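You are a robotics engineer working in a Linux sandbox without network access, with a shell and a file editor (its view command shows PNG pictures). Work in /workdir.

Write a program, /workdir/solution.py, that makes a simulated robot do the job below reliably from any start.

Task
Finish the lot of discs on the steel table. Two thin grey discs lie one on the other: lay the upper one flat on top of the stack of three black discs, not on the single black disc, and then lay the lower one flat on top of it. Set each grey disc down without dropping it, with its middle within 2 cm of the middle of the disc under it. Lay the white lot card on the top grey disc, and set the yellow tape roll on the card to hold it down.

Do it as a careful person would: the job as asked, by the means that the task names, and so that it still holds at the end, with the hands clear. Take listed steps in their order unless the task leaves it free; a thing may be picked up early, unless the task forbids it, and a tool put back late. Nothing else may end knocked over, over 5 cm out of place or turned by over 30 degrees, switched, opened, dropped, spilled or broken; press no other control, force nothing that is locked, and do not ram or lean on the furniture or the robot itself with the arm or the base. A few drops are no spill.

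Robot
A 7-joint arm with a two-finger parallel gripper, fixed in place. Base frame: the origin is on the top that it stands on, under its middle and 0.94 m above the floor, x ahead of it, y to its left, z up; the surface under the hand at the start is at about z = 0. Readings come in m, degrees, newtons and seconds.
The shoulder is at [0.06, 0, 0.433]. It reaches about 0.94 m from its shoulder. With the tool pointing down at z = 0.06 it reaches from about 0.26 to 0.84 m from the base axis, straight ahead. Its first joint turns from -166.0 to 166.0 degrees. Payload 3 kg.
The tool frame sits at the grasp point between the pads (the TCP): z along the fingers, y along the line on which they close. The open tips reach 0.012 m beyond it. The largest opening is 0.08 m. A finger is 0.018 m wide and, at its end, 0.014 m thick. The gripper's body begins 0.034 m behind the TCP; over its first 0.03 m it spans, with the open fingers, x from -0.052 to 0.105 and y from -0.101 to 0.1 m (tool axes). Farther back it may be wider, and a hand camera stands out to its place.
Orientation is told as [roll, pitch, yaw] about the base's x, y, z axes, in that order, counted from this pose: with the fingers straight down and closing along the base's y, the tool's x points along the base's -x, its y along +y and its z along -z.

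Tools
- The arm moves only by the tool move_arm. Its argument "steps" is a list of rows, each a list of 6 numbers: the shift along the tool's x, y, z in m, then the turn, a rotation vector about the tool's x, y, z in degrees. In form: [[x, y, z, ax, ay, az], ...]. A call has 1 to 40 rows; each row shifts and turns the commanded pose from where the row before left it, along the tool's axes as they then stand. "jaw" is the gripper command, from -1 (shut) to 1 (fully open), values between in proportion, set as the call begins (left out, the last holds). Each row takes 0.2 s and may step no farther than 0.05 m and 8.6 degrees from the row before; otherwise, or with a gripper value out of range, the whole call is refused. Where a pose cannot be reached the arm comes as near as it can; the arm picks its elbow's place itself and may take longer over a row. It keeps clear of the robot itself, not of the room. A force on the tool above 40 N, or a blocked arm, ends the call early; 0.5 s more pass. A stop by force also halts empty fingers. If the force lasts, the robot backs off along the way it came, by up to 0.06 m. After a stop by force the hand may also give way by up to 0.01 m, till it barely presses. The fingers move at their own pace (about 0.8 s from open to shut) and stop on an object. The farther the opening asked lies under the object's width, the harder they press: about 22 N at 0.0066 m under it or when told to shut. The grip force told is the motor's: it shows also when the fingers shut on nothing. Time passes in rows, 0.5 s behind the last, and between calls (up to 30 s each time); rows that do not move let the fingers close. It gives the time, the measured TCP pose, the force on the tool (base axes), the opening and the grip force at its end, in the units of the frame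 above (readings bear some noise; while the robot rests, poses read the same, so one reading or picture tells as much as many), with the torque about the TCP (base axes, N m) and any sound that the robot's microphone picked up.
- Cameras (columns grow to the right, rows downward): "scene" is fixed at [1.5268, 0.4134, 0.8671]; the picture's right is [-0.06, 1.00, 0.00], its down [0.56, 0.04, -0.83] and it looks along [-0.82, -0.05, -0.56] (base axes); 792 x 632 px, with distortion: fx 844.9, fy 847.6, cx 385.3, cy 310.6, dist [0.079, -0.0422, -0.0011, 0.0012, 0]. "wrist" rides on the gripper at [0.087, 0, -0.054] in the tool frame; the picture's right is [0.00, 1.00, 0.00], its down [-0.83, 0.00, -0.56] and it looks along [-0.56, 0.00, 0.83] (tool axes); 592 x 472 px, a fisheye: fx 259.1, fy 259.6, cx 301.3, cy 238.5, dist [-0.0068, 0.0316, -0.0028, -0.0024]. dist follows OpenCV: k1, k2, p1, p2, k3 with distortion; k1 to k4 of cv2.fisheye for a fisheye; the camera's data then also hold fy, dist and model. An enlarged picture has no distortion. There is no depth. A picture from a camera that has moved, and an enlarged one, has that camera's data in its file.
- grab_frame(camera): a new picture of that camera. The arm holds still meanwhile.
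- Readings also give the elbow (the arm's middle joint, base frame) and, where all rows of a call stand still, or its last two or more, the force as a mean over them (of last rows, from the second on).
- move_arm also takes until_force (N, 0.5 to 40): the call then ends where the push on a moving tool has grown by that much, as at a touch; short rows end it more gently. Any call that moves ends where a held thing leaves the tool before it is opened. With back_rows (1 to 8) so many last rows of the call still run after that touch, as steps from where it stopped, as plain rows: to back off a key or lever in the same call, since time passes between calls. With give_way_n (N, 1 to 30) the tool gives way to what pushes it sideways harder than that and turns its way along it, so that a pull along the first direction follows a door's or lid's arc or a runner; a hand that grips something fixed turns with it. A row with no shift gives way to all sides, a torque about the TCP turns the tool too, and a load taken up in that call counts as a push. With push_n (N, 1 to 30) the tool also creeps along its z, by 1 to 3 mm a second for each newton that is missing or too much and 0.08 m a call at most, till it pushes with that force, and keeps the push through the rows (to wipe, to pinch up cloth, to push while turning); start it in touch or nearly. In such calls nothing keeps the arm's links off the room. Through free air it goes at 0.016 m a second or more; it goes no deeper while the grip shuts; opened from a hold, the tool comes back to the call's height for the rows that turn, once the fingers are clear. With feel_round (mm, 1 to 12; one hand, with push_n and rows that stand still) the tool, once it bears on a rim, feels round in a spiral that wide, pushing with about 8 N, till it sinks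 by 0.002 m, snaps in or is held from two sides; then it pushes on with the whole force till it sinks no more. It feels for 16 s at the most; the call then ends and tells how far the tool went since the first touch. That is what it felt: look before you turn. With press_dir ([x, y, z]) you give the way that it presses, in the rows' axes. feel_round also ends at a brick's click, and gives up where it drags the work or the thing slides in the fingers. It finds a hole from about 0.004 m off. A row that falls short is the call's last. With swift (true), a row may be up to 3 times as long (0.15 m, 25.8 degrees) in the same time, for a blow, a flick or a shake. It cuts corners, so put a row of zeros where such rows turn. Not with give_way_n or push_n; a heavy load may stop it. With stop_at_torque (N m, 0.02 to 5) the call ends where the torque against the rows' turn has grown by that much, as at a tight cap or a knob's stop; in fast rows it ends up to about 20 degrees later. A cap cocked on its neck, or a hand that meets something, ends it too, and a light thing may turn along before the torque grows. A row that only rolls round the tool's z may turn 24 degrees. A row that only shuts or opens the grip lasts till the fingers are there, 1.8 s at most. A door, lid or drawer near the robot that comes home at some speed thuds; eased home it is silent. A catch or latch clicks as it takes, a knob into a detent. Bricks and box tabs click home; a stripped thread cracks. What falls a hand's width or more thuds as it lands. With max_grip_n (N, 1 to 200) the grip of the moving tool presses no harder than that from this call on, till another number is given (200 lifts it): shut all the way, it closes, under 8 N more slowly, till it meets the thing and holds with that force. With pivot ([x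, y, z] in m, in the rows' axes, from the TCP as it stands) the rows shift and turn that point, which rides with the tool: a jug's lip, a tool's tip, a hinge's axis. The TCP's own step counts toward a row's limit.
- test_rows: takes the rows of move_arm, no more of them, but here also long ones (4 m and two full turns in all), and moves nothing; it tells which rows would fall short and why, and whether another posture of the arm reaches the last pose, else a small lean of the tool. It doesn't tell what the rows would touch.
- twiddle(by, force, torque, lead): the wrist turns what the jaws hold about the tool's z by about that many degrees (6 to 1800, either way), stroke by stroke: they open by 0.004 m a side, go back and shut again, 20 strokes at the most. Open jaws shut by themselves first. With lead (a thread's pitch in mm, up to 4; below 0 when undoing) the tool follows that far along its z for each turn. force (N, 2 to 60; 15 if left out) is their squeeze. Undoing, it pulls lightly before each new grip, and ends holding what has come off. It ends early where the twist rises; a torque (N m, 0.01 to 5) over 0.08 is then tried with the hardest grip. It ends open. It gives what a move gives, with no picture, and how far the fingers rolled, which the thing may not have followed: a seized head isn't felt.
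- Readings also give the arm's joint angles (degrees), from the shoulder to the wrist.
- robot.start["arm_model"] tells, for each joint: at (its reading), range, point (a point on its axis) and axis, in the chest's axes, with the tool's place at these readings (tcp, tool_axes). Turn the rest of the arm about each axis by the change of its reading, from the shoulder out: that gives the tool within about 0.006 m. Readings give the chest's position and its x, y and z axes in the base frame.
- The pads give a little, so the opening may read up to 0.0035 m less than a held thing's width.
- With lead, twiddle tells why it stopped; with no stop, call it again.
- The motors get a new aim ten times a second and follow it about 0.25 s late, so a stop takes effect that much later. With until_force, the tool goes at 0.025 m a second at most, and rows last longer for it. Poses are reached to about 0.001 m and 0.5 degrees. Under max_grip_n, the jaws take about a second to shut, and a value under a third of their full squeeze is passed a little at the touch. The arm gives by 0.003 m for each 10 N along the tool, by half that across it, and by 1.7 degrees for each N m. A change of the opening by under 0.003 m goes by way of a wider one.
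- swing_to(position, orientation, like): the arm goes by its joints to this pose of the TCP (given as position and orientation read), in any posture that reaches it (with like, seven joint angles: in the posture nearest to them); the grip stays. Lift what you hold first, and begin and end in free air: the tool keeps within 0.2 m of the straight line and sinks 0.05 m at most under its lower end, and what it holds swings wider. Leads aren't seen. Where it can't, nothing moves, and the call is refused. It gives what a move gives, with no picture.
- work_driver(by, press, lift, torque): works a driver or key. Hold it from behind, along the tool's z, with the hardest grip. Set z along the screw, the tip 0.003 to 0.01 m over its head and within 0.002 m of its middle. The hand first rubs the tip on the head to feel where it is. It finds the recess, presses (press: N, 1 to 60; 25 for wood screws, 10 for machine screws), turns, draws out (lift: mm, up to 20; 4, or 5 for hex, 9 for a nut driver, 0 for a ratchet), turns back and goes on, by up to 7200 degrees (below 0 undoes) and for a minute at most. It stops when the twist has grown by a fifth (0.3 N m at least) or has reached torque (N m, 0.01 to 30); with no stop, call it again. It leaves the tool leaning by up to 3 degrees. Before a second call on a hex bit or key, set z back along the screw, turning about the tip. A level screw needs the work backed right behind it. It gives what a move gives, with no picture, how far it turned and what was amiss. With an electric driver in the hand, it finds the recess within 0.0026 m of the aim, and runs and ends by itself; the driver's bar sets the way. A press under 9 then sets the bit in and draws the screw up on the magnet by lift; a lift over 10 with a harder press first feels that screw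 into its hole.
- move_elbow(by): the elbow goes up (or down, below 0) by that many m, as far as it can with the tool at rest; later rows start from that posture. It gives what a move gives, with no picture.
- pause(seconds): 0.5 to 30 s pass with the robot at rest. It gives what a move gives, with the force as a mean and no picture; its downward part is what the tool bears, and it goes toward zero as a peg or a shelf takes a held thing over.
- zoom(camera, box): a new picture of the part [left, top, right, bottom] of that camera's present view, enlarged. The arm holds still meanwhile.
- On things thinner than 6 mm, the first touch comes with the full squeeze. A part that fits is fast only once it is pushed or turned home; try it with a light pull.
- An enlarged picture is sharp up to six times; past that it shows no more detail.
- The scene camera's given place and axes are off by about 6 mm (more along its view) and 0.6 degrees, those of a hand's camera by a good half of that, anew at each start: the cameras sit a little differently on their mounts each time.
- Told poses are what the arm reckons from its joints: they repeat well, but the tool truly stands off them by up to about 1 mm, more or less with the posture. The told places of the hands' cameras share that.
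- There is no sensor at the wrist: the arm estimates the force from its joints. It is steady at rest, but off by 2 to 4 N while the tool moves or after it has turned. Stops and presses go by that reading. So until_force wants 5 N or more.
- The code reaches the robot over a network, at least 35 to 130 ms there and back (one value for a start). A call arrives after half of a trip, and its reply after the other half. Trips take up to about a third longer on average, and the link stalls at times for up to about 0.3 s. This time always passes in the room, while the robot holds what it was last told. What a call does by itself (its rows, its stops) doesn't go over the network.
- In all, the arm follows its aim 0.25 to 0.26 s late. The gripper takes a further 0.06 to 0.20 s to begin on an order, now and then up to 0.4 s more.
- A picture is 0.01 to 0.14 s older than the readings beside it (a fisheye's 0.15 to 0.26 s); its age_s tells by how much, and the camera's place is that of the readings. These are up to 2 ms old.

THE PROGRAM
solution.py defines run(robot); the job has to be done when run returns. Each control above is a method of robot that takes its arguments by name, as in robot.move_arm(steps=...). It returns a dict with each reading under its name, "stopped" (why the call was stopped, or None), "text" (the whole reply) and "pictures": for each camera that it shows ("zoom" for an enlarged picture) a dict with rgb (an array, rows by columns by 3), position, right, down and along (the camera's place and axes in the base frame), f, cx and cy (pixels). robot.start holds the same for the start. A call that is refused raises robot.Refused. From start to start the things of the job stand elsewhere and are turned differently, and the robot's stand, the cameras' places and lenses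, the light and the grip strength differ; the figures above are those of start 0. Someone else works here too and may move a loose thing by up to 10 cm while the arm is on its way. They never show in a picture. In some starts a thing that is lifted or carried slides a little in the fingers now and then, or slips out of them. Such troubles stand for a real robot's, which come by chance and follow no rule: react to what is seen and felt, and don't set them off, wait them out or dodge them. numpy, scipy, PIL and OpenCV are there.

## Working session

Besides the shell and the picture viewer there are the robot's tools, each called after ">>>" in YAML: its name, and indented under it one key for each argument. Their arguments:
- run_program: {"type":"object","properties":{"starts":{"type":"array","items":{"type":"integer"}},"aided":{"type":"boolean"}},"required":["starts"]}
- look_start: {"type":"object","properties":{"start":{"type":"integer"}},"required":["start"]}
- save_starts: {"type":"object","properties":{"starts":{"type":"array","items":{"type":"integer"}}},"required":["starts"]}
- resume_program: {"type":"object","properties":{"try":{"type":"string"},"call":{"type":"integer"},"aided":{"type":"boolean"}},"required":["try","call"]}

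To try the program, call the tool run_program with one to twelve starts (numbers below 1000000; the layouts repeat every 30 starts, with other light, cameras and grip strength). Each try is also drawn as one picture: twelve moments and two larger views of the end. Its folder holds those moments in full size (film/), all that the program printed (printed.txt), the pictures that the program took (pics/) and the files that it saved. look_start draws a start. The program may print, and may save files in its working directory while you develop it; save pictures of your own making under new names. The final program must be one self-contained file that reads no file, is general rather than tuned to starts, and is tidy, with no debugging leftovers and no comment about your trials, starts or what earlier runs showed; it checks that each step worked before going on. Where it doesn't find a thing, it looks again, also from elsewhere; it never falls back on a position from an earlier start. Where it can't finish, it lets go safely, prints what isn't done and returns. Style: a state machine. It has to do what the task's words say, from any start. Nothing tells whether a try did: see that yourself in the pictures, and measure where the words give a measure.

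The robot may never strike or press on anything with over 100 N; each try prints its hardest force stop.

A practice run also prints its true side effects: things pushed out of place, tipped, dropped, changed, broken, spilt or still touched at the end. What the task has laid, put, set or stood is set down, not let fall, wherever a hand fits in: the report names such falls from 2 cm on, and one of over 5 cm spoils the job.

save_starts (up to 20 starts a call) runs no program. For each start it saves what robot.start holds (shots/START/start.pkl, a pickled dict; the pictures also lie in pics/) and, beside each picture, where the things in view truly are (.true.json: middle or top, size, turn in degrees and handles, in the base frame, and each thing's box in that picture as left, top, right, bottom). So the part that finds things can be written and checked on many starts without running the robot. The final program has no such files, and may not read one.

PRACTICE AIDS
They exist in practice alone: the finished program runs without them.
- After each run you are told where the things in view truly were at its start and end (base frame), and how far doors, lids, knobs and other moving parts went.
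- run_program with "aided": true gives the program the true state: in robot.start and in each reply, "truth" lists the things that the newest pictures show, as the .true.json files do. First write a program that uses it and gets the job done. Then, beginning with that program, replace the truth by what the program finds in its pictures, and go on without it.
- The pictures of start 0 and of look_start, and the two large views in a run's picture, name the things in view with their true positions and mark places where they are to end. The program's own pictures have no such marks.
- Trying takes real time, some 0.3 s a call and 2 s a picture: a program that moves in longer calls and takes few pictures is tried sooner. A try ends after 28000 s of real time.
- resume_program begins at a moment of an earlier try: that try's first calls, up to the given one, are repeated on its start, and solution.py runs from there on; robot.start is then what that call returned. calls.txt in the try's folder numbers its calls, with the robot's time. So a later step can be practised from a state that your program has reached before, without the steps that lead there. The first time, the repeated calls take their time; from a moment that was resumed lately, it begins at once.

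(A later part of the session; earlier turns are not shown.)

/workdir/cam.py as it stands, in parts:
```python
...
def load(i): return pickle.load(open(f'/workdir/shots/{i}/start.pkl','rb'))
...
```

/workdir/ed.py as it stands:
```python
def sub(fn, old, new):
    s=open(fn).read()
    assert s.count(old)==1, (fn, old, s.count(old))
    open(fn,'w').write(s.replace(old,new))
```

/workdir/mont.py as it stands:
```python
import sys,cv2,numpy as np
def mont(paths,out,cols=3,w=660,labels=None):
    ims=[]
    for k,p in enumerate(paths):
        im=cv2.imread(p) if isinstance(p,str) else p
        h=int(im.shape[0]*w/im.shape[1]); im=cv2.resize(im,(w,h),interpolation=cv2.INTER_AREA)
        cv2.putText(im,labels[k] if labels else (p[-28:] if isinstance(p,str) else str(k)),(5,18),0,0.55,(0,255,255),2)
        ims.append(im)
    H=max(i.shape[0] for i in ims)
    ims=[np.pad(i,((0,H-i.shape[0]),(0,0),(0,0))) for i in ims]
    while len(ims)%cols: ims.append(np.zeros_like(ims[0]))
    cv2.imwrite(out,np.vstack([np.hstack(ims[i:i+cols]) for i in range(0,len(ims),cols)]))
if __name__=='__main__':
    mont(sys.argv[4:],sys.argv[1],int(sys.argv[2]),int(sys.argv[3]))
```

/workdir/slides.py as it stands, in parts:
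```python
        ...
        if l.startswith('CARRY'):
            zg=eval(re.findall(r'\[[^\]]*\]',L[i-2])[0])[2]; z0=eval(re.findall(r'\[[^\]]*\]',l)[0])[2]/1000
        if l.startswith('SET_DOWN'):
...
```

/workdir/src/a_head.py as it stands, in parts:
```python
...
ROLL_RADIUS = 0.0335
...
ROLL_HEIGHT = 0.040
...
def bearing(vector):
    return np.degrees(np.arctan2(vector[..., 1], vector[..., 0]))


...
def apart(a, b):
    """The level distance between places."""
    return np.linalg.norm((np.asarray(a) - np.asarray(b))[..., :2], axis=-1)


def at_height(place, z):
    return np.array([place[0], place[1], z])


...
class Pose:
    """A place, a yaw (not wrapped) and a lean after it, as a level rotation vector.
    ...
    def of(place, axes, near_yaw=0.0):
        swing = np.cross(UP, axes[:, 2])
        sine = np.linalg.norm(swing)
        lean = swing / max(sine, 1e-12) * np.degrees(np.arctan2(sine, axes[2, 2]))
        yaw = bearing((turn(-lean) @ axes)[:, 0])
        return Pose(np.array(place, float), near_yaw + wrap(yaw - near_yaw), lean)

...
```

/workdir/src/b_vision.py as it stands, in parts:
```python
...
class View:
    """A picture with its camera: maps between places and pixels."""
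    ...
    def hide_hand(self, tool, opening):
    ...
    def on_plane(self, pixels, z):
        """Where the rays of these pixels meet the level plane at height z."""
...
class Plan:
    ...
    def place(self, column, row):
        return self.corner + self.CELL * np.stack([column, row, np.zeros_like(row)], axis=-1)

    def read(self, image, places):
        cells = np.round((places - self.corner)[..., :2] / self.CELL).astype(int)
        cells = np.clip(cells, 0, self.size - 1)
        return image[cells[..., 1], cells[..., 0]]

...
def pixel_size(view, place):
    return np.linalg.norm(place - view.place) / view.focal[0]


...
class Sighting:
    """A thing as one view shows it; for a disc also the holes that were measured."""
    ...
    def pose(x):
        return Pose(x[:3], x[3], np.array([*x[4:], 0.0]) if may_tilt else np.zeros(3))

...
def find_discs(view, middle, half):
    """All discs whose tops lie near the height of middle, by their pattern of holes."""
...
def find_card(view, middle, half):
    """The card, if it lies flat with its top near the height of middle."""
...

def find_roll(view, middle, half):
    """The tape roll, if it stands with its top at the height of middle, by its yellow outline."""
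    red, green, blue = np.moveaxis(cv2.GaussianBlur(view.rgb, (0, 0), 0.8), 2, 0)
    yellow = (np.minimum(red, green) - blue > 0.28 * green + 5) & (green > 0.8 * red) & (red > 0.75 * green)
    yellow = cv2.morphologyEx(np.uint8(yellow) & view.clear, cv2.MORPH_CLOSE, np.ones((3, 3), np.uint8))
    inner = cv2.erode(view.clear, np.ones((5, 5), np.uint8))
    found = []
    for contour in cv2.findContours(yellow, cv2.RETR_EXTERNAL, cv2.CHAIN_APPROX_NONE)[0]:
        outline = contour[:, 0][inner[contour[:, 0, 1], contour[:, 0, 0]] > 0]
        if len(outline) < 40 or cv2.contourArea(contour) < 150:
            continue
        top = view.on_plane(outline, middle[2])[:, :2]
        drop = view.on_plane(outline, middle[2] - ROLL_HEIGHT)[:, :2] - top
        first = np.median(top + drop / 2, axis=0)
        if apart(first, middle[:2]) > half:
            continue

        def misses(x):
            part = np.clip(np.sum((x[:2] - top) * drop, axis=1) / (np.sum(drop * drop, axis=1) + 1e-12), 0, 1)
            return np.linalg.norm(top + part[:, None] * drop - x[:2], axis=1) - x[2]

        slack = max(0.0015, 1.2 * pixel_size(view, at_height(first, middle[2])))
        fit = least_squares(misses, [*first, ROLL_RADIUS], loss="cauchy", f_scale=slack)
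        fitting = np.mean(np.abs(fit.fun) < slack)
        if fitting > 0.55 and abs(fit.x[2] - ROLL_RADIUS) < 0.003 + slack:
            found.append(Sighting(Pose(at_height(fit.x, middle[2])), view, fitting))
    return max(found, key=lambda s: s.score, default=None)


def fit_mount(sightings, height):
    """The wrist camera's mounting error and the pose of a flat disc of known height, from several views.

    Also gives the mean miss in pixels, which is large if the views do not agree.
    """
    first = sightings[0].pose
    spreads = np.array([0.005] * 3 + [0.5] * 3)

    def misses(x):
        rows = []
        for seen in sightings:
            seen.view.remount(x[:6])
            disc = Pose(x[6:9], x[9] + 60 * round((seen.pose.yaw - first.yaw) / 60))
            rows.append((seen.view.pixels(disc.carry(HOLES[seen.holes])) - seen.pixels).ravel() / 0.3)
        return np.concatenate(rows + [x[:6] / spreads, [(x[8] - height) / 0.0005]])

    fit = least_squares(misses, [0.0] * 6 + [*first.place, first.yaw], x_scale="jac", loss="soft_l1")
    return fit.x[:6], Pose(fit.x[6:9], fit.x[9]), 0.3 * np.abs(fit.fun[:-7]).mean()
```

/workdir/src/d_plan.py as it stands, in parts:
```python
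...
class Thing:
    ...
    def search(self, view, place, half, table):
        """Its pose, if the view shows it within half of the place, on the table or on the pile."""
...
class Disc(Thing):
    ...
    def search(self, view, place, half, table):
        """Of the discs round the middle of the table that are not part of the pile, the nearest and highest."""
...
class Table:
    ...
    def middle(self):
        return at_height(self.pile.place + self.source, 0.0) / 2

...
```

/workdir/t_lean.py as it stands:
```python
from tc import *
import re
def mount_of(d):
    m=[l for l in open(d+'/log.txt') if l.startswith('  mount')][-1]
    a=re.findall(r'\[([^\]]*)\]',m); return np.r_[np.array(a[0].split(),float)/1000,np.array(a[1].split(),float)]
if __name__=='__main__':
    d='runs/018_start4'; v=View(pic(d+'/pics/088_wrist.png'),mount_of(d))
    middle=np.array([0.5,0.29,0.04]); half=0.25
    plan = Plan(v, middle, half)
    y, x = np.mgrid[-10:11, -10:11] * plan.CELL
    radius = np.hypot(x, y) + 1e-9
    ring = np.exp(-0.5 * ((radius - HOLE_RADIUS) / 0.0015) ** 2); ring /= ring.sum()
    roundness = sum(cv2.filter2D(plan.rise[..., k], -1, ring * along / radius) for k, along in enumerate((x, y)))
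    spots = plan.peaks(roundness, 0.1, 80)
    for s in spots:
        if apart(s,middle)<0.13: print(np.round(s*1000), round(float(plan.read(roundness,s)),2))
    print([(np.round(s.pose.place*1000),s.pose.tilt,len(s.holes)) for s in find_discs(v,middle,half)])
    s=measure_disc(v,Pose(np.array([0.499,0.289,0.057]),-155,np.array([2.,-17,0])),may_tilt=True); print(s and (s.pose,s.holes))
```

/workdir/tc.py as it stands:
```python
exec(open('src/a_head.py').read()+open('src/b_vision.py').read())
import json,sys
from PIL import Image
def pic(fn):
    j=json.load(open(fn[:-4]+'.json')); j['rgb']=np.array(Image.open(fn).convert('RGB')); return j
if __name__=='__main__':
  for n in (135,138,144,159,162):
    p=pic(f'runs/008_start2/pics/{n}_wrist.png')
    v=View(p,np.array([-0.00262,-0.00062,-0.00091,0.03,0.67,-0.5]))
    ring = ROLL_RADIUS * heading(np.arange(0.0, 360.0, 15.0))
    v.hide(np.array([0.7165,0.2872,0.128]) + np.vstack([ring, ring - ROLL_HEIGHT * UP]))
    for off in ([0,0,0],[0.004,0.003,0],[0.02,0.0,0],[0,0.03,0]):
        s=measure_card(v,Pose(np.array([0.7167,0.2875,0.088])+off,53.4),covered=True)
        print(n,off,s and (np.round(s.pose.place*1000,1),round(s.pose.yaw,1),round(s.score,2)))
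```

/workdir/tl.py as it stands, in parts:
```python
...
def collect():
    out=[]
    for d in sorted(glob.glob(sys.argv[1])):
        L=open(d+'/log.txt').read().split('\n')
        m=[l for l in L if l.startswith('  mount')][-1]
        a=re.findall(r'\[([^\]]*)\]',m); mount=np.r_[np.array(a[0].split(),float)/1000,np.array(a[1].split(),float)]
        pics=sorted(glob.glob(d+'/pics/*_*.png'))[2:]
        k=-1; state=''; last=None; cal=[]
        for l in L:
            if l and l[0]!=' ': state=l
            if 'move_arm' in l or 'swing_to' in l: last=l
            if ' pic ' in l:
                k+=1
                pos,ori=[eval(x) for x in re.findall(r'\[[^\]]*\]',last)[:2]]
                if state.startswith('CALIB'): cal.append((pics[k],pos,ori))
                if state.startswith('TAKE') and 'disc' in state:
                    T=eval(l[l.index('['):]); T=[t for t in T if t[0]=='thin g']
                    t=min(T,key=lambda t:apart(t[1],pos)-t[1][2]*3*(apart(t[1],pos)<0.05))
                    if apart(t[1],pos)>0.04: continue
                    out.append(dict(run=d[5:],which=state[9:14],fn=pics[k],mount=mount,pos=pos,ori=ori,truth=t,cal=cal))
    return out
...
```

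>>> run_program:
  starts: [390020,420022,450024,480025,510027,540028]

```text
start 390020: the program ran to its end; ended at 215 s after 117 calls; force stops 0; side effects: none; picture: runs/022_start390020/film.png
truly, at the start (base frame, m): thin grey disc middle [0.29, 0.318, 0.02], turned -135.0 degrees; black disc middle [0.746, 0.322, 0.05], turned -125.0 degrees; thin grey disc middle [0.325, 0.269, 0.007], turned -135.0 degrees; index card middle [0.567, 0.556, 0.001], turned 94.0 degrees; tape roll middle [0.516, 0.375, 0.02], turned -135.0 degrees; marker quill middle [0.527, -0.039, 0.223], slid to -0.0 (shut 0.0, open 0.055); air valve middle [0.75, 0.042, 0.023], turned -115.0 degrees; marker head middle [0.437, -0.129, 0.304], turned to 0.0 degrees (shut -100.0, open 100.0); black disc middle [0.746, 0.319, 0.03], turned -125.0 degrees; black disc middle [0.744, 0.324, 0.01], turned -127.0 degrees; air hose middle [0.741, -0.273, 0.007]; solenoid valve middle [0.67, -0.306, 0.025], turned -125.0 degrees; black disc middle [1.004, 0.071, 0.01], turned -105.0 degrees
truly, at the end (base frame, m): thin grey disc middle [0.747, 0.322, 0.067], turned 175.0 degrees; black disc middle [0.746, 0.322, 0.05], turned -125.0 degrees; thin grey disc middle [0.748, 0.323, 0.08], turned -155.0 degrees; index card middle [0.749, 0.323, 0.087], turned 70.0 degrees; tape roll middle [0.748, 0.325, 0.108], turned -154.0 degrees; marker quill middle [0.527, -0.039, 0.223], slid to -0.0 (shut 0.0, open 0.055); black disc middle [0.746, 0.319, 0.03], turned -125.0 degrees; black disc middle [0.744, 0.324, 0.01], turned -127.0 degrees
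truly, parts that move: marker quill slides from 0 (shut) to 55 (open) mm: -0 at the start, -0 to -0 on the way, -0 at the end; marker head turns from -100 (shut) to 100 (open) degrees: 0 at the start, 0 to 0 on the way, 0 at the end
The lot is finished.

start 420022: the program ran to its end; ended at 232 s after 132 calls; force stops 0; side effects: none; picture: runs/022_start420022/film.png
truly, at the start (base frame, m): thin grey disc middle [0.29, 0.318, 0.02], turned -135.0 degrees; black disc middle [0.746, 0.322, 0.05], turned -125.0 degrees; thin grey disc middle [0.325, 0.269, 0.007], turned -135.0 degrees; index card middle [0.566, 0.546, 0.001], turned 98.0 degrees; tape roll middle [0.426, 0.525, 0.02], turned -126.0 degrees; marker quill middle [0.527, -0.039, 0.223], slid to -0.0 (shut 0.0, open 0.055); marker head middle [0.437, -0.129, 0.304], turned to 0.0 degrees (shut -100.0, open 100.0); air valve middle [0.75, 0.043, 0.023], turned -115.0 degrees; black disc middle [0.746, 0.319, 0.03], turned -125.0 degrees; black disc middle [0.744, 0.324, 0.01], turned -127.0 degrees
truly, at the end (base frame, m): thin grey disc middle [0.746, 0.322, 0.067], turned 175.0 degrees; black disc middle [0.746, 0.322, 0.05], turned -125.0 degrees; thin grey disc middle [0.747, 0.324, 0.08], turned -155.0 degrees; index card middle [0.747, 0.325, 0.087], turned 71.0 degrees; tape roll middle [0.747, 0.324, 0.108], turned -161.0 degrees; marker quill middle [0.527, -0.039, 0.223], slid to -0.0 (shut 0.0, open 0.055); black disc middle [0.746, 0.319, 0.03], turned -125.0 degrees; black disc middle [0.744, 0.324, 0.01], turned -127.0 degrees; marker head middle [0.437, -0.129, 0.304], turned to 0.0 degrees (shut -100.0, open 100.0)
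truly, parts that move: marker quill slides from 0 (shut) to 55 (open) mm: -0 at the start, -0 to -0 on the way, -0 at the end; marker head turns from -100 (shut) to 100 (open) degrees: 0 at the start, 0 to 0 on the way, 0 at the end
TAKE: the fingers met something above the lower grey disc
The lot is finished.

start 450024: the program ran to its end; ended at 238 s after 134 calls; force stops 0; side effects: none; picture: runs/022_start450024/film.png
truly, at the start (base frame, m): thin grey disc middle [0.254, 0.283, 0.02], turned -135.0 degrees; black disc middle [0.711, 0.287, 0.05], turned -125.0 degrees; thin grey disc middle [0.29, 0.233, 0.007], turned -135.0 degrees; index card middle [0.549, 0.625, 0.001], turned 61.0 degrees; tape roll middle [0.431, 0.51, 0.02], turned 105.0 degrees; marker quill middle [0.491, -0.074, 0.223], slid to -0.0 (shut 0.0, open 0.055); marker head middle [0.402, -0.164, 0.304], turned to 0.0 degrees (shut -100.0, open 100.0); black disc middle [0.711, 0.284, 0.03], turned -125.0 degrees; air valve middle [0.714, 0.007, 0.023], turned -115.0 degrees; black disc middle [0.708, 0.288, 0.01], turned -127.0 degrees
truly, at the end (base frame, m): thin grey disc middle [0.712, 0.287, 0.067], turned -156.0 degrees; black disc middle [0.711, 0.287, 0.05], turned -125.0 degrees; thin grey disc middle [0.714, 0.288, 0.08], turned -157.0 degrees; index card middle [0.713, 0.287, 0.087], turned 39.0 degrees; tape roll middle [0.713, 0.288, 0.108], turned 69.0 degrees; marker quill middle [0.491, -0.074, 0.223], slid to -0.0 (shut 0.0, open 0.055); black disc middle [0.711, 0.284, 0.03], turned -125.0 degrees; black disc middle [0.708, 0.288, 0.01], turned -127.0 degrees
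truly, parts that move: marker quill slides from 0 (shut) to 55 (open) mm: -0 at the start, -0 to -0 on the way, -0 at the end; marker head turns from -100 (shut) to 100 (open) degrees: 0 at the start, 0 to 0 on the way, 0 at the end
TAKE: the fingers did not get hold of the lot card
The lot is finished.

start 480025: the program ran to its end; ended at 240 s after 133 calls; force stops 0; side effects: none; picture: runs/022_start480025/film.png
truly, at the start (base frame, m): thin grey disc middle [0.29, 0.318, 0.02], turned -135.0 degrees; black disc middle [0.746, 0.322, 0.05], turned -125.0 degrees; thin grey disc middle [0.325, 0.269, 0.007], turned -135.0 degrees; index card middle [0.55, 0.597, 0.001], turned -81.0 degrees; tape roll middle [0.524, 0.445, 0.02], turned 46.0 degrees; marker quill middle [0.527, -0.039, 0.223], slid to -0.0 (shut 0.0, open 0.055); black disc middle [0.746, 0.319, 0.03], turned -125.0 degrees; black disc middle [0.744, 0.324, 0.01], turned -127.0 degrees; marker head middle [0.437, -0.129, 0.304], turned to 0.0 degrees (shut -100.0, open 100.0)
truly, at the end (base frame, m): thin grey disc middle [0.747, 0.322, 0.067], turned 175.0 degrees; black disc middle [0.746, 0.322, 0.05], turned -125.0 degrees; thin grey disc middle [0.748, 0.323, 0.08], turned 116.0 degrees; index card middle [0.749, 0.323, 0.087], turned -110.0 degrees; tape roll middle [0.75, 0.326, 0.108], turned 26.0 degrees; marker quill middle [0.527, -0.039, 0.223], slid to -0.0 (shut 0.0, open 0.055); black disc middle [0.746, 0.319, 0.03], turned -125.0 degrees; black disc middle [0.744, 0.324, 0.01], turned -127.0 degrees
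truly, parts that move: marker quill slides from 0 (shut) to 55 (open) mm: -0 at the start, -0 to -0 on the way, -0 at the end; marker head turns from -100 (shut) to 100 (open) degrees: 0 at the start, 0 to 0 on the way, 0 at the end
TAKE: the fingers met something above the upper grey disc
The lot is finished.

start 510027: the program ran to its end; ended at 217 s after 118 calls; force stops 0; side effects: none; picture: runs/022_start510027/film.png
truly, at the start (base frame, m): thin grey disc middle [0.29, 0.318, 0.02], turned -135.0 degrees; black disc middle [0.746, 0.322, 0.05], turned -125.0 degrees; thin grey disc middle [0.325, 0.269, 0.007], turned -135.0 degrees; index card middle [0.579, 0.535, 0.001], turned 167.0 degrees; tape roll middle [0.413, 0.516, 0.02], turned -167.0 degrees
truly, at the end (base frame, m): thin grey disc middle [0.747, 0.321, 0.067], turned 175.0 degrees; black disc middle [0.746, 0.322, 0.05], turned -125.0 degrees; thin grey disc middle [0.748, 0.322, 0.08], turned -155.0 degrees; index card middle [0.748, 0.322, 0.087], turned 145.0 degrees; tape roll middle [0.748, 0.32, 0.108], turned 158.0 degrees; marker quill middle [0.527, -0.039, 0.223], slid to -0.0 (shut 0.0, open 0.055); black disc middle [0.746, 0.319, 0.03], turned -125.0 degrees; black disc middle [0.744, 0.324, 0.01], turned -127.0 degrees; marker head middle [0.437, -0.129, 0.304], turned to 0.0 degrees (shut -100.0, open 100.0)
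truly, parts that move: marker quill slides from 0 (shut) to 55 (open) mm: -0 at the start, -0 to -0 on the way, -0 at the end; marker head turns from -100 (shut) to 100 (open) degrees: 0 at the start, 0 to 0 on the way, 0 at the end
The lot is finished.

start 540028: the program ran to its end; ended at 298 s after 201 calls; force stops 0; side effects: none; picture: runs/022_start540028/film.png
truly, at the start (base frame, m): thin grey disc middle [0.29, 0.318, 0.02], turned -135.0 degrees; black disc middle [0.746, 0.322, 0.05], turned -125.0 degrees; thin grey disc middle [0.325, 0.269, 0.007], turned -135.0 degrees; index card middle [0.449, 0.562, 0.001], turned -142.0 degrees; tape roll middle [0.649, 0.554, 0.02], turned 130.0 degrees; marker quill middle [0.527, -0.039, 0.223], slid to -0.0 (shut 0.0, open 0.055); marker head middle [0.437, -0.129, 0.304], turned to 0.0 degrees (shut -100.0, open 100.0); air valve middle [0.75, 0.043, 0.023], turned -115.0 degrees; black disc middle [0.746, 0.319, 0.03], turned -125.0 degrees; air hose middle [0.741, -0.273, 0.007]; solenoid valve middle [0.67, -0.306, 0.025], turned -125.0 degrees; black disc middle [0.744, 0.324, 0.01], turned -127.0 degrees
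truly, at the end (base frame, m): thin grey disc middle [0.747, 0.321, 0.067], turned 175.0 degrees; black disc middle [0.746, 0.322, 0.05], turned -125.0 degrees; thin grey disc middle [0.746, 0.322, 0.08], turned -155.0 degrees; index card middle [0.745, 0.322, 0.087], turned -170.0 degrees; tape roll middle [0.649, 0.554, 0.02], turned 130.0 degrees; black disc middle [0.746, 0.319, 0.03], turned -125.0 degrees; black disc middle [0.744, 0.324, 0.01], turned -127.0 degrees
truly, parts that move: marker quill slides from 0 (shut) to 55 (open) mm: -0 at the start, -0 to -0 on the way, -0 at the end; marker head turns from -100 (shut) to 100 (open) degrees: 0 at the start, 0 to 0 on the way, 0 at the end
TAKE: the tape roll is no longer where it was seen
TAKE: the tape roll is no longer where it was seen
TAKE: the tape roll is no longer where it was seen
TAKE: the tape roll is no longer where it was seen
TAKE: the tape roll is no longer where it was seen
TAKE: the tape roll is no longer where it was seen
TAKE: the tape roll is no longer where it was seen
TAKE: the tape roll is no longer where it was seen
TAKE: the tape roll is no longer where it was seen
TAKE: the tape roll is no longer where it was seen
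FIND: too many tries with the tape roll
Not laid on the stack: the tape roll
```

```bash
cd /workdir; d=runs/022_start540028; ls $d/pics | grep png | tr '\n' ' '; python3 mont.py v/m1.png 3 592 $(ls $d/pics/*wrist.png | tail -22 | head -6)
```

```text
000_scene.png 000_wrist.png 005_wrist.png 009_wrist.png 014_wrist.png 017_wrist.png 022_wrist.png 025_wrist.png 030_wrist.png 036_wrist.png 055_wrist.png 060_wrist.png 067_wrist.png 085_wrist.png 090_wrist.png 096_wrist.png 113_wrist.png 117_wrist.png 123_wrist.png 130_wrist.png 135_wrist.png 142_wrist.png 147_wrist.png 154_wrist.png 159_wrist.png 166_wrist.png 171_wrist.png 178_wrist.png 183_wrist.png 190_wrist.png 195_wrist.png 202_wrist.png 207_wrist.png 213_wrist.png 219_wrist.png 225_wrist.png 231_wrist.png 
```

View /workdir/v/m1.png

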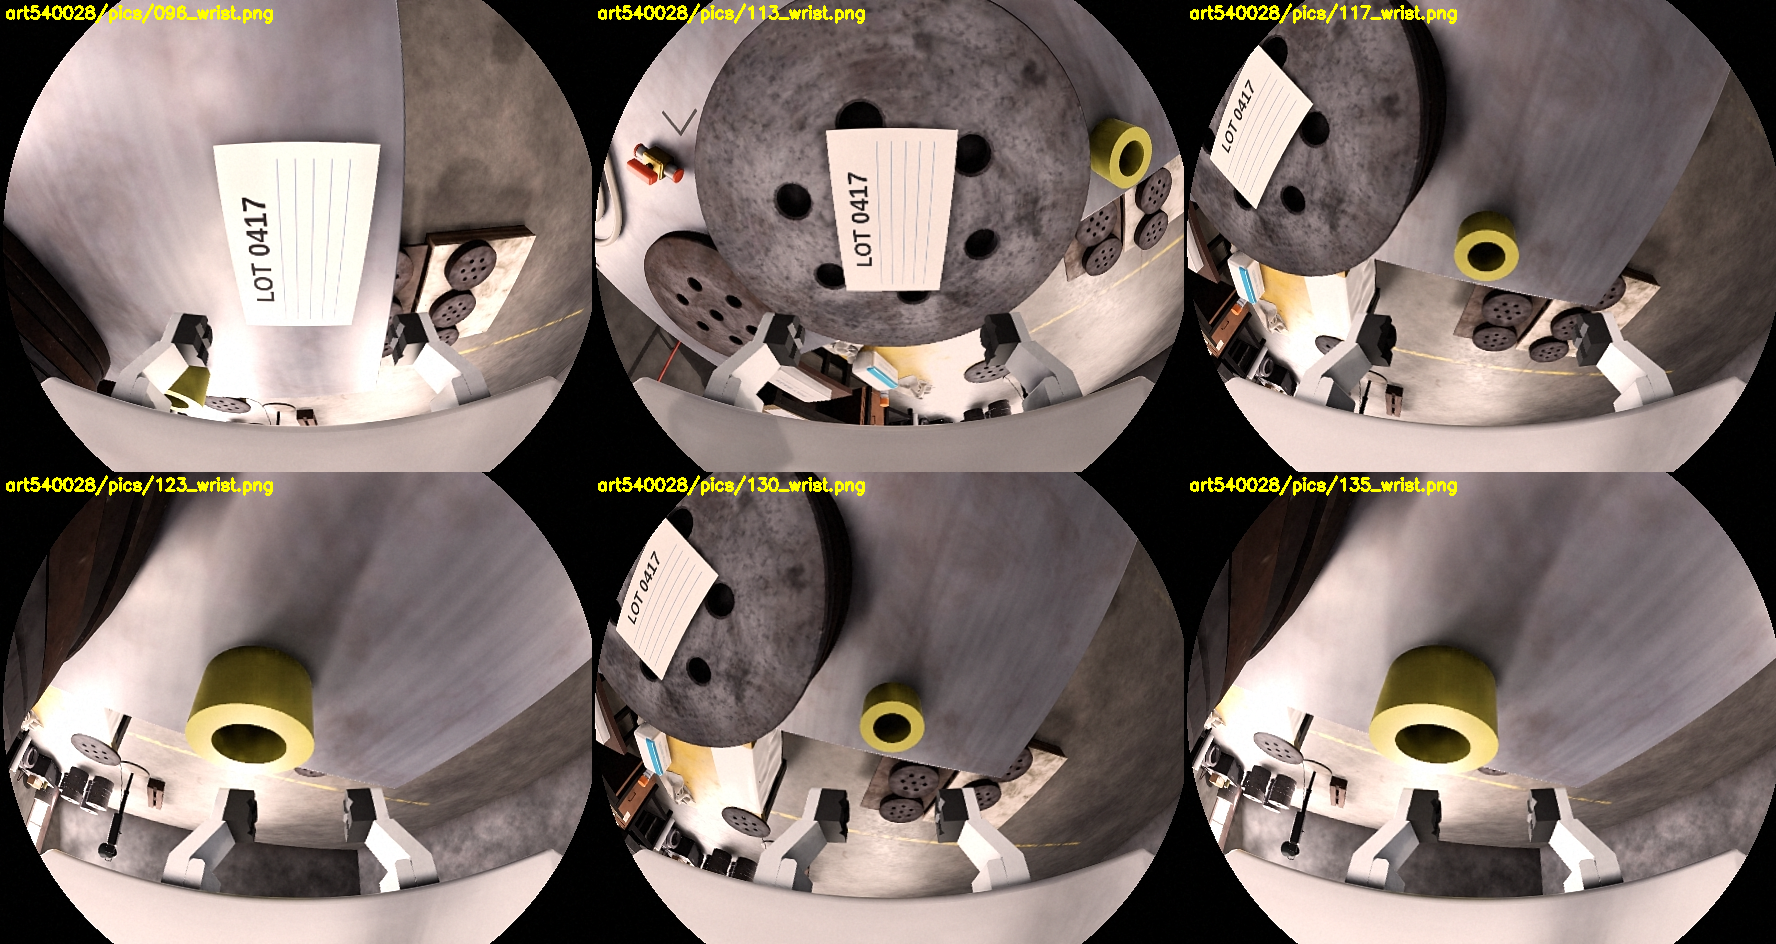

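```bash
cd /workdir; cat > t_r.py <<'EOF'
from tc import *
import glob
def recal(d,stack):
    S=[]
    for fn in sorted(glob.glob(d+'/pics/*_wrist.png'))[1:7]:
        v=View(pic(fn)); t=[s for s in find_discs(v,stack,0.2) if abs(s.pose.place[2]-0.06)<0.018]
        S+=t[:1]
    return fit_mount(S,0.06)
if __name__=='__main__':
    d='runs/022_start540028'; m,p,miss=recal(d,np.array([0.746,0.322,0.06])); print(m,p,miss)
    _ls=least_squares
    def least_squares(f,x0,**k):
        r=_ls(f,x0,**k); print('   fit',np.round(r.x*1000,1),'first',np.round(np.array(x0)*1000,1),'fitting',np.mean(np.abs(r.fun)<k['f_scale']).round(2),'slack',k['f_scale']); return r
    for n in (113,117,123,130,135,231):
        v=View(pic(f'{d}/pics/{n}_wrist.png'),m); print(n)
        s=find_roll(v,np.array([0.649,0.554,0.04]),0.1); print('  ',s and s.pose.place)
EOF
python3 t_r.py
```

```text
[ 0.00077277 -0.00198639 -0.00287949 -0.04329662  0.0416304   0.34393938] Pose(place=array([0.7466341 , 0.3221187 , 0.06000514]), yaw=np.float64(174.573525121938), lean=array([0., 0., 0.])) 0.37350215793713476
113
   [0.64807695 0.55800995 0.04      ]
117
   [0.64872806 0.5556707  0.04      ]
123
   [0.64873675 0.55478701 0.04      ]
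130
   [0.6489675  0.55579117 0.04      ]
135
   None
231
   None
```

```bash
cd /workdir; cat > t_r2.py <<'EOF'
from t_r import *
import tc
d='runs/022_start540028'; m=np.array([ 0.00077277,-0.00198639,-0.00287949,-0.04329662,0.0416304,0.34393938])
_ls=least_squares
def ls(f,x0,**k):
    r=_ls(f,x0,**k); print('   fit',np.round(r.x*1000,1),'first',np.round(np.array(x0)*1000,1),'fitting',np.mean(np.abs(r.fun)<k['f_scale']).round(2),'n',len(r.fun),'slack',k['f_scale']); return r
tc.least_squares=ls
ims=[]
for n in (123,135,231):
    v=View(pic(f'{d}/pics/{n}_wrist.png'),m); print(n)
    s=find_roll(v,np.array([0.649,0.554,0.04]),0.1); print('  ',s and s.pose.place)
    red, green, blue = np.moveaxis(cv2.GaussianBlur(v.rgb, (0, 0), 0.8), 2, 0)
    yellow = (np.minimum(red, green) - blue > 0.28 * green + 5) & (green > 0.8 * red) & (red > 0.75 * green)
    im=np.uint8(v.rgb).copy(); im2=im.copy(); im2[yellow]=(0,0,255)
    ims.append(np.vstack([im[150:330,150:350],im2[150:330,150:350]]))
    if n==135:
        for y in range(172,300,8): print(y,[tuple(int(c) for c in v.rgb[y,x]) for x in (195,220,250,280,303)])
Image.fromarray(cv2.resize(np.hstack(ims),None,fx=2.5,fy=2.5,interpolation=cv2.INTER_NEAREST)).save('v/m2.png')
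EOF
python3 t_r2.py
```

```text
123
   fit [653.4 558.7  14.8] first [666.6 578.9  33.5] fitting 0.32 n 223 slack 0.0015
   fit [648.7 554.8  33.1] first [638.3 548.7  33.5] fitting 0.65 n 432 slack 0.0015
   [0.64873676 0.55478702 0.04      ]
135
   fit [648.2 554.4  32.6] first [651.9 564.8  33.5] fitting 0.43 n 630 slack 0.0015
   None
172 [(205, 188, 184), (145, 134, 131), (50, 44, 37), (45, 40, 37), (64, 59, 57)]
180 [(205, 187, 185), (100, 92, 82), (55, 45, 12), (32, 25, 4), (61, 57, 52)]
188 [(204, 187, 184), (54, 44, 12), (71, 59, 19), (54, 44, 10), (38, 34, 32)]
196 [(202, 186, 185), (66, 55, 16), (72, 61, 17), (65, 56, 15), (50, 45, 15)]
204 [(195, 179, 177), (74, 63, 20), (72, 61, 16), (69, 57, 18), (72, 61, 21)]
212 [(199, 182, 180), (74, 62, 20), (80, 66, 18), (76, 65, 22), (86, 72, 27)]
220 [(209, 192, 178), (82, 69, 22), (90, 77, 25), (81, 71, 22), (94, 80, 30)]
228 [(136, 118, 67), (82, 70, 20), (96, 82, 26), (97, 82, 26), (99, 85, 31)]
236 [(129, 111, 51), (251, 225, 149), (255, 234, 170), (107, 91, 28), (103, 89, 30)]
244 [(243, 218, 136), (251, 226, 160), (255, 241, 185), (247, 220, 148), (106, 93, 33)]
252 [(243, 217, 137), (253, 232, 175), (123, 115, 86), (251, 226, 156), (151, 130, 57)]
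260 [(241, 217, 140), (26, 22, 1), (17, 13, 2), (253, 230, 164), (244, 217, 126)]
268 [(245, 221, 150), (53, 43, 6), (36, 28, 5), (68, 57, 9), (250, 225, 137)]
276 [(255, 229, 160), (60, 49, 8), (64, 55, 10), (76, 67, 12), (253, 226, 140)]
284 [(236, 214, 199), (255, 252, 225), (73, 60, 11), (127, 111, 44), (250, 221, 138)]
292 [(249, 223, 213), (254, 255, 236), (255, 255, 250), (255, 250, 203), (211, 191, 181)]
231
   fit [642.  550.5  26.9] first [651.4 565.5  33.5] fitting 0.31 n 656 slack 0.0015
   None
```

View /workdir/v/m2.png

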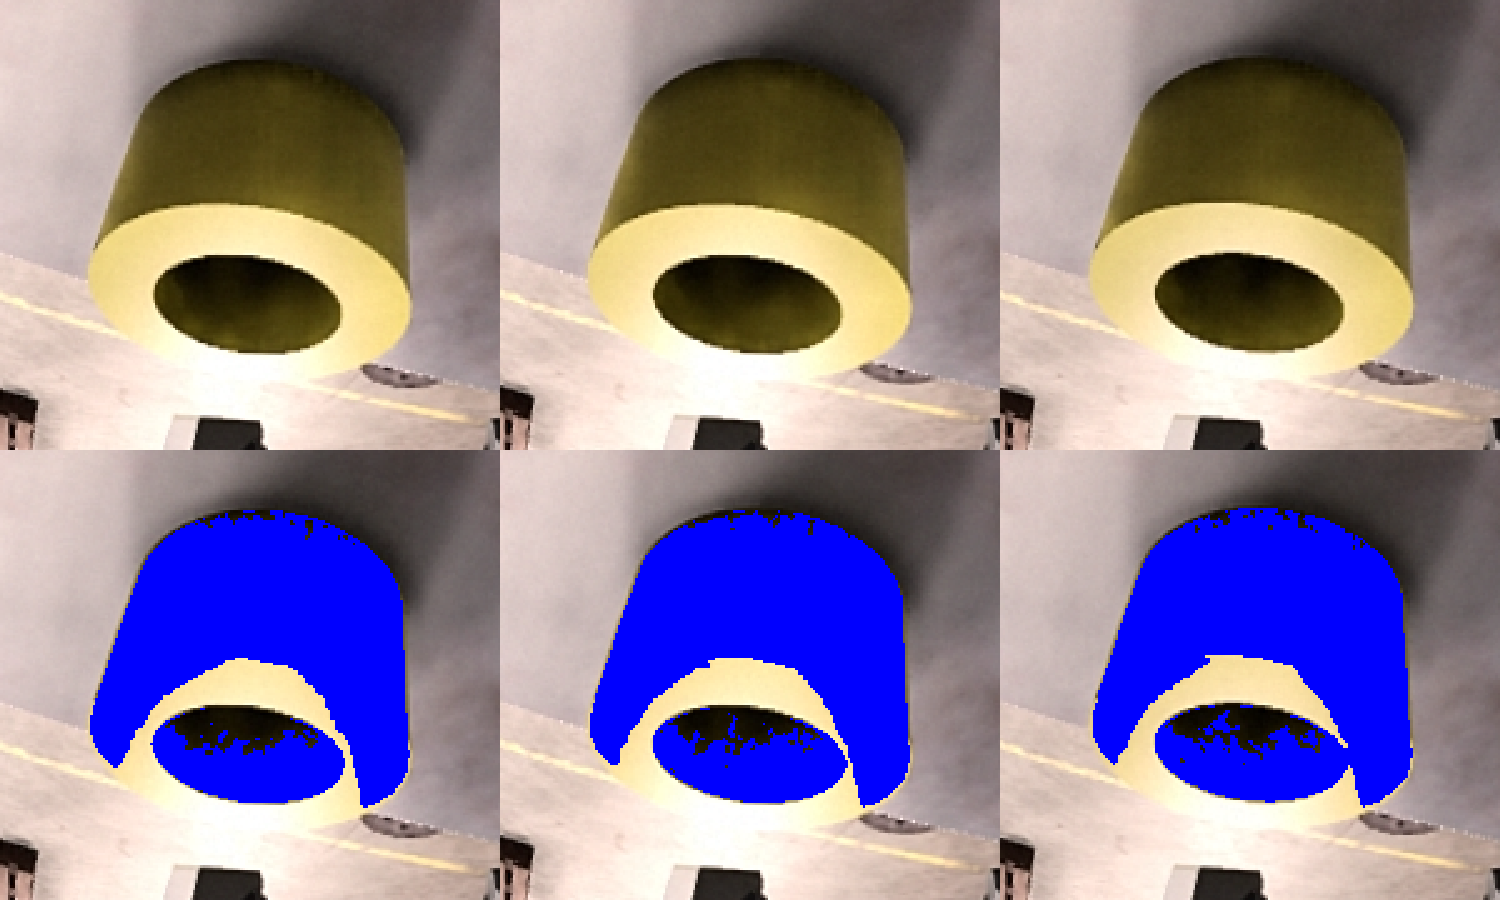

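```bash
cd /workdir; sed -n 144,162p runs/019_start7/log.txt | cut -c1-250; cat > t_m.py <<'EOF'
from t_r import *
def show(d,stack,ns,fn):
    m,p,miss=recal(d,np.array(stack)); print(d,np.round(m[:3]*1000,1),np.round(m[3:],2),np.round(p.place*1000,1))
    for f in sorted(glob.glob(d+'/pics/*_wrist.png'))[ns[0]:ns[1]]:
        v=View(pic(f),m); print('  ',f[-13:-10],np.round(v.told_place*1000),fn(v))
discs=lambda v:[(np.round(s.pose.place*1000,1).tolist(),round(float(s.pose.yaw)%60,1)) for s in find_discs(v,np.array([0.3,0.3,0.03]),0.2)]
def card(v):
    s=find_card(v,np.array([0.53,0.55,0.002]),0.25); return s and (np.round(s.pose.place*1000,1).tolist(),round(float(s.pose.yaw)%180,1))
show('runs/022_start420022',[0.746,0.322,0.06],(10,14),discs)
show('runs/022_start480025',[0.746,0.322,0.06],(7,11),discs)
show('runs/022_start450024',[0.711,0.287,0.06],(13,17),card)
show('runs/021_start180008',[0.711,0.287,0.06],(14,19),card)
EOF
python3 t_m.py
```

```text
FIND the lot card [543.5, 578.5, 2.0] y-2.0 t0.0
   111 swing_to n0 {} t 203.4 [0.5351, 0.4991, 0.1993] [0.1, 0.2, 83.7] F [1.4, 0.8, 0.5] op 0.08 g 0.0 q3 3.0 q4 93.3  
   113 pic wrist [('thin g', [0.747, 0.322, 0.067], 175.0, 0), ('black ', [0.746, 0.322, 0.05], -125.0, 0), ('thin g', [0.748, 0.321, 0.08], 176.0, 0), ('index ', [0.454, 0.531, 0.001], -1.0, 0), ('tape r', [0.503, 0.424, 0.02], -139.0, 0)]
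  -> PLAN thing [453.6, 531.4, 2.0] y-1.2 t0.0 grip None cpu 0.2
PLAN the lot card [453.6, 531.4, 2.0] y-1.2 t0.0
  -> TAKE thing [453.6, 531.4, 2.0] y-1.2 t0.0 grip [413.6, 532.3, 12.0] y178.8 t0.0 cpu 0.0
TAKE the lot card [453.6, 531.4, 2.0] y-1.2 t0.0
   114 swing_to n0 {} t 207.5 [0.4309, 0.4962, 0.2001] [-0.1, 0.3, 178.7] F [2.4, 0.9, 0.4] op 0.08 g 0.0 q3 2.5 q4 111.9  
   115 move_arm n1 {'jaw': 1.0} t 208.2 [0.431, 0.4961, 0.2] [-0.1, 0.2, 178.6] F [2.5, 0.7, 0.8] op 0.08 g 0.1 q3 2.5 q4 111.9  
   116 move_arm n9 {} t 210.6 [0.4138, 0.5323, 0.0617] [0.0, 0.2, 178.6] F [3.1, -1.0, 0.4] op 0.08 g 0.0 q3 2.0 q4 101.1  
   118 pic wrist [('thin g', [0.747, 0.322, 0.067], 175.0, 0), ('black ', [0.746, 0.322, 0.05], -125.0, 0), ('thin g', [0.748, 0.321, 0.08], 176.0, 0), ('index ', [0.454, 0.531, 0.001], -1.0, 0), ('tape r', [0.503, 0.424, 0.02], -139.0, 0)]
   119 move_arm n1 {} t 212.5 [0.4126, 0.532, 0.0542] [0.0, 0.2, 178.6] F [1.2, -2.0, 0.3] op 0.08 g 0.0 q3 2.0 q4 100.7  
   120 move_arm n12 {'until_force': 6.0} t 215.4 [0.4125, 0.5322, 0.0179] [-0.1, 0.2, 178.6] F [2.2, 1.2, -0.1] op 0.08 g 0.0 q3 2.1 q4 97.5  
   121 move_arm n16 {'until_force': 6.0} t 218.4 [0.4125, 0.5324, 0.0127] [0.0, 0.2, 178.6] F [-1.1, 1.5, 2.7] op 0.08 g 0.1 q3 2.1 q4 96.8 stopped in row 12: touch; the commanded pose now lies on the row's line, as far along as the tool got 
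   122 move_arm n1 {'jaw': -1.0} t 220.0 [0.4125, 0.5324, 0.0127] [0.0, 0.2, 178.6] F [-0.4, 1.9, 1.5] op 0.0757 g 6.6 q3 2.1 q4 96.8  
   123 move_arm n1 {'jaw': -1.0} t 221.3 [0.4125, 0.5324, 0.0127] [0.0, 0.2, 178.6] F [-0.2, 2.0, 1.6] op 0.075 g 27.8 q3 2.1 q4 96.8  
  -> CARRY thing [453.0, 531.3, 2.0] y-1.2 t0.0 grip [413.0, 532.2, 12.0] y178.8 t0.0 cpu 0.1
CARRY the lot card [453.0, 531.3, 2.0] y-1.2 t0.0
   124 move_arm n15 {} t 224.8 [0.4137, 0.5316, 0.1151] [0.1, -0.4, 179.1] F [-1.4, 1.4, 2.4] op 0.075 g 27.8 q3 4.6 q4 104.2  
runs/022_start420022 [-5.1  1.3 -3.1] [-0.06  0.03 -0.22] [746.6 323.   60. ]
   060 [449. 317. 254.] [([325.8, 269.5, 12.3], 45.1)]
   066 [271. 195. 118.] [([325.8, 269.7, 13.0], 45.0)]
   079 [488. 312. 254.] [([326.1, 269.6, 12.4], 45.0)]
   085 [270. 195. 118.] [([325.6, 269.6, 13.2], 45.0)]
runs/022_start480025 [ 1.2 -1.   2.3] [0.22 0.   0.43] [746.5 322.8  60. ]
   030 [448. 329. 254.] [([290.7, 319.0, 25.6], 44.9)]
   036 [302. 226. 131.] [([290.4, 319.4, 26.1], 45.1)]
   049 [457. 326. 254.] [([291.1, 319.2, 26.2], 44.9)]
   055 [302. 227. 131.] [([290.5, 319.3, 26.0], 45.0)]
runs/022_start450024 [-2.2 -1.   2.1] [-0.42  0.04 -0.26] [711.5 286.8  60. ]
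   090 [534. 468. 253.] ([548.9, 625.7, 2.0], 60.7)
   096 [572. 666. 115.] ([548.7, 624.6, 2.0], 60.6)
   111 [523. 460. 253.] ([544.9, 549.6, 2.0], 60.7)
   116 [503. 474. 116.] ([545.0, 549.9, 2.0], 60.6)
runs/021_start180008 [ 1.  -0.5  4.9] [-0.07  0.17  0.17] [711.3 286.8  60. ]
   096 [567. 466. 116.] ([528.0, 507.0, 2.0], 133.2)
   110 [496. 344. 254.] ([586.9, 500.9, 2.0], 132.4)
   116 [528. 566. 116.] ([587.3, 499.7, 2.0], 132.4)
   132 [678. 368. 236.] None
   137 [493. 210. 254.] None
```

```bash
cd /workdir; cat > t_rr.py <<'EOF'
# roll detector over all logged wrist/scene pictures
from t_lean import *
import glob,pickle,os
from multiprocessing import Pool
def cases():
    out=[]
    for d in sorted(glob.glob('runs/01[136-9]_*')):
        L=open(d+'/log.txt').read().split('\n'); m=mount_of(d); pics=sorted(glob.glob(d+'/pics/*_*.png'))[2:]; k=-1
        for l in L:
            if l and l[0]!=' ': state=l
            if 'move_arm' in l or 'swing_to' in l: last=l
            if ' pic ' in l:
                k+=1; pos,ori=[eval(x) for x in re.findall(r'\[[^\]]*\]',last)[:2]]; op=float(re.search(r' op ([\d.]+)',last).group(1))
                T=[t for t in eval(l[l.index('['):]) if t[0]=='tape r']
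                out.append((pics[k],m,pos,ori,op,T[0] if T else None,state.split()[0]+('/roll' if 'tape' in state else '')))
    return out
def one(c):
    fn,m,pos,ori,op,t,state=c
    if 'wrist' in fn:
        v=View(pic(fn),m); v.hide_hand(Pose.of(pos,Rotation.from_euler('xyz',ori,degrees=True).as_matrix()),op)
    else: v=View(pic(fn))
    z=0.128 if t and t[1][2]>0.09 else 0.04
    s=find_roll(v,at_height(t[1] if t else pos,z),0.35)
    return fn,state,(None if s is None else (float(apart(s.pose.place,t[1])) if t else 9.),t is not None, s and float(s.score))
if __name__=='__main__':
    R=Pool(os.cpu_count()).map(one,cases()); pickle.dump(R,open(sys.argv[1],'wb'))
    for st in sorted({r[1] for r in R}):
        r=[x[2] for x in R if x[1]==st]; e=np.array([x[0] for x in r if x[0] is not None])*1000
        print(st,len(r),'in view',sum(x[1] for x in r),'found',len(e),'false',int((e>20).sum()),'err med/95/max',np.round(np.percentile(e[e<=20],[50,95,100]),1) if len(e) else '')
EOF
time python3 t_rr.py /tmp/old.pkl
```

```text
CALIBRATE 288 in view 288 found 153 false 0 err med/95/max [ 1.9  7.4 11.5]
CHECK 139 in view 138 found 50 false 1 err med/95/max [2.1 5.1 7.6]
CHECK/roll 52 in view 51 found 52 false 1 err med/95/max [1.  2.1 2.3]
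DRAG 23 in view 22 found 2 false 0 err med/95/max [2.2 3.5 3.7]
FIND 246 in view 243 found 199 false 2 err med/95/max [ 1.2  9.6 18. ]
FIND/roll 69 in view 68 found 69 false 1 err med/95/max [1.  2.2 2.7]
INSPECT 44 in view 44 found 44 false 0 err med/95/max [1.2 2.1 2.4]
TAKE 178 in view 176 found 48 false 0 err med/95/max [1.6 6.2 8.6]
TAKE/roll 69 in view 69 found 69 false 0 err med/95/max [1.  2.2 2.5]
real	0m20.740s
user	0m30.259s
sys	0m5.873s
```

```bash
cd /workdir; cat > /tmp/p6.py <<'EOF'
from ed import sub
V='src/b_vision.py'
s=open(V).read()
a=s.index('def find_roll'); b=s.index('def fit_mount')
s=s[:a]+'''def yellow_outlines(view):
    """The outlines of yellow patches in pixels, without the dents that glare, shade or the hand make in them."""
    red, green, blue = np.moveaxis(cv2.GaussianBlur(view.rgb, (0, 0), 0.8), 2, 0)
    yellow = (np.minimum(red, green) - blue > 0.28 * green + 5) & (green > 0.8 * red) & (red > 0.75 * green)
    yellow = cv2.morphologyEx(np.uint8(yellow) & view.clear, cv2.MORPH_CLOSE, np.ones((3, 3), np.uint8))
    inner = cv2.erode(view.clear, np.ones((5, 5), np.uint8))
    for contour in cv2.findContours(yellow, cv2.RETR_EXTERNAL, cv2.CHAIN_APPROX_NONE)[0]:
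        hull = cv2.convexHull(contour)
        outline = [(x, y) for x, y in contour[:, 0].tolist()
                   if inner[y, x] and cv2.pointPolygonTest(hull, (x, y), True) < 3]
        if len(outline) >= 40 and cv2.contourArea(contour) >= 150:
            yield outline


def find_roll(view, middle, half):
    """The tape roll, if it stands with its top at the height of middle, by its yellow outline."""
    found = []
    for outline in yellow_outlines(view):
        top = view.on_plane(outline, middle[2])[:, :2]
        drop = view.on_plane(outline, middle[2] - ROLL_HEIGHT)[:, :2] - top

        def from_axis(x):
            part = np.clip(np.sum((x[:2] - top) * drop, axis=1) / (np.sum(drop * drop, axis=1) + 1e-12), 0, 1)
            return top + part[:, None] * drop - x[:2]

        first = np.median(top + drop / 2, axis=0)
        if apart(first, middle[:2]) > half + ROLL_RADIUS:
            continue
        slack = max(0.0015, 1.2 * pixel_size(view, at_height(first, middle[2])))
        fit = least_squares(lambda x: np.linalg.norm(from_axis(x), axis=1) - x[2], [*first, ROLL_RADIUS],
                            loss="cauchy", f_scale=slack)
        fitting = np.abs(fit.fun) < slack
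        spanned = 20 * len(np.unique(bearing(from_axis(fit.x)[fitting]) // 20))
        if (fitting.mean() > 0.55 and spanned >= 180 and abs(fit.x[2] - ROLL_RADIUS) < 0.003 + slack
                and apart(fit.x, middle) < half):
            found.append(Sighting(Pose(at_height(fit.x, middle[2])), view, fitting.mean() * spanned))
    return max(found, key=lambda s: s.score, default=None)


'''+s[b:]
open(V,'w').write(s)
EOF
PYTHONPATH=. python3 /tmp/p6.py; time python3 t_rr.py /tmp/new.pkl; python3 t_r2.py | grep -v '^[0-9]* \[('; python3 - <<'EOF'
import pickle
for f in ('old','new'):
    print(f,[(r[0][5:],r[1],round(r[2],3),round(r[4],2)) for r in pickle.load(open(f'/tmp/{f}.pkl','rb')) if r[2] and r[2]>0.02])
EOF
```

```text
CALIBRATE 288 in view 288 found 142 false 0 err med/95/max [ 1.9  7.2 10.5]
CHECK 139 in view 138 found 46 false 0 err med/95/max [2.  5.1 7.6]
CHECK/roll 52 in view 51 found 52 false 1 err med/95/max [1.  2.1 2.3]
DRAG 23 in view 22 found 1 false 0 err med/95/max [0.8 0.8 0.8]
FIND 246 in view 243 found 163 false 2 err med/95/max [ 1.1 17.9 18. ]
FIND/roll 69 in view 68 found 69 false 1 err med/95/max [1.  2.2 2.7]
INSPECT 44 in view 44 found 44 false 0 err med/95/max [1.2 2.1 2.4]
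TAKE 178 in view 176 found 35 false 0 err med/95/max [1.2 6.  6.8]
TAKE/roll 69 in view 69 found 69 false 0 err med/95/max [1.  2.2 2.5]
123
   fit [649.2 555.4  19.4] first [671.8 593.7  33.5] fitting 0.78 n 133 slack 0.0015
   fit [648.8 554.9  33.3] first [631.3 536.1  33.5] fitting 0.97 n 287 slack 0.0015
   [0.6488398  0.55493958 0.04      ]
135
   fit [644.  546.2  30. ] first [639.7 544.9  33.5] fitting 0.5 n 342 slack 0.0015
   None
231
   fit [648.5 554.7  33.1] first [639.  544.   33.5] fitting 0.81 n 346 slack 0.0015
   [0.64850457 0.55466837 0.04      ]
real	0m19.002s
user	0m31.248s
sys	0m5.721s
Traceback (most recent call last):
  File "<stdin>", line 3, in <module>
TypeError: '>' not supported between instances of 'tuple' and 'float'
```

```bash
cd /workdir; cat > /tmp/p7.py <<'EOF'
from ed import sub
V='src/b_vision.py'
sub(V,'''        fit = least_squares(lambda x: np.linalg.norm(from_axis(x), axis=1) - x[2], [*first, ROLL_RADIUS],
                            loss="cauchy", f_scale=slack)
''','''        rough = least_squares(lambda x: np.linalg.norm(from_axis(x), axis=1) - ROLL_RADIUS, first,
                              loss="soft_l1", f_scale=slack)
        fit = least_squares(lambda x: np.linalg.norm(from_axis(x), axis=1) - x[2], [*rough.x, ROLL_RADIUS],
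                            loss="cauchy", f_scale=slack)
''')
sub(V,'spanned >= 180','spanned >= 120')
EOF
PYTHONPATH=. python3 /tmp/p7.py; python3 t_rr.py /tmp/new.pkl; python3 t_r2.py | grep -v '^[0-9]* \[('; python3 - <<'EOF'
import pickle
for f in ('old','new'):
    print(f,[(r[0][5:],r[1],round(r[2],3),round(r[4],2)) for r in pickle.load(open(f'/tmp/{f}.pkl','rb')) if r[2] and r[2]>0.02]) if 0 else None
    R=pickle.load(open(f'/tmp/{f}.pkl','rb'))
    print(f,[(r[0][5:],r[1],round(r[2],3),round(r[4],2)) for r in R if isinstance(r[2],float) and r[2]>0.02] or [(r[0][5:],r[1],r[2]) for r in R if r[2] and not isinstance(r[2],float) and r[2][0]>0.02])
EOF
```

```text
CALIBRATE 288 in view 288 found 147 false 0 err med/95/max [ 1.9  7.9 11.5]
CHECK 139 in view 138 found 48 false 0 err med/95/max [2.1 5.1 7.6]
CHECK/roll 52 in view 51 found 52 false 1 err med/95/max [1.  2.1 2.3]
DRAG 23 in view 22 found 2 false 0 err med/95/max [2.2 3.5 3.7]
FIND 246 in view 243 found 177 false 2 err med/95/max [ 1.1 10.7 18. ]
FIND/roll 69 in view 68 found 69 false 1 err med/95/max [1.  2.2 2.7]
INSPECT 44 in view 44 found 44 false 0 err med/95/max [1.2 2.1 2.4]
TAKE 178 in view 176 found 56 false 0 err med/95/max [1.8 6.5 9.3]
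TAKE/roll 69 in view 69 found 69 false 0 err med/95/max [1.  2.2 2.5]
123
   fit [684.  619.4] first [671.8 593.7] fitting 0.38 n 133 slack 0.0015
   fit [681.4 614.1  29.7] first [684.  619.4  33.5] fitting 0.38 n 133 slack 0.0015
   fit [649.  555.2] first [631.3 536.1] fitting 0.97 n 287 slack 0.0015
   fit [648.8 554.9  33.3] first [649.  555.2  33.5] fitting 0.97 n 287 slack 0.0015
   [0.6488398  0.55493958 0.04      ]
135
   fit [648.4 554.7] first [639.7 544.9] fitting 0.75 n 342 slack 0.0015
   fit [648.6 555.   33.1] first [648.4 554.7  33.5] fitting 0.8 n 342 slack 0.0015
   [0.64858331 0.55500369 0.04      ]
231
   fit [648.4 554.5] first [639. 544.] fitting 0.8 n 346 slack 0.0015
   fit [648.5 554.7  33.1] first [648.4 554.5  33.5] fitting 0.81 n 346 slack 0.0015
   [0.64850458 0.55466838 0.04      ]Traceback (most recent call last):
  File "<stdin>", line 5, in <module>
TypeError: '>' not supported between instances of 'NoneType' and 'float'
```

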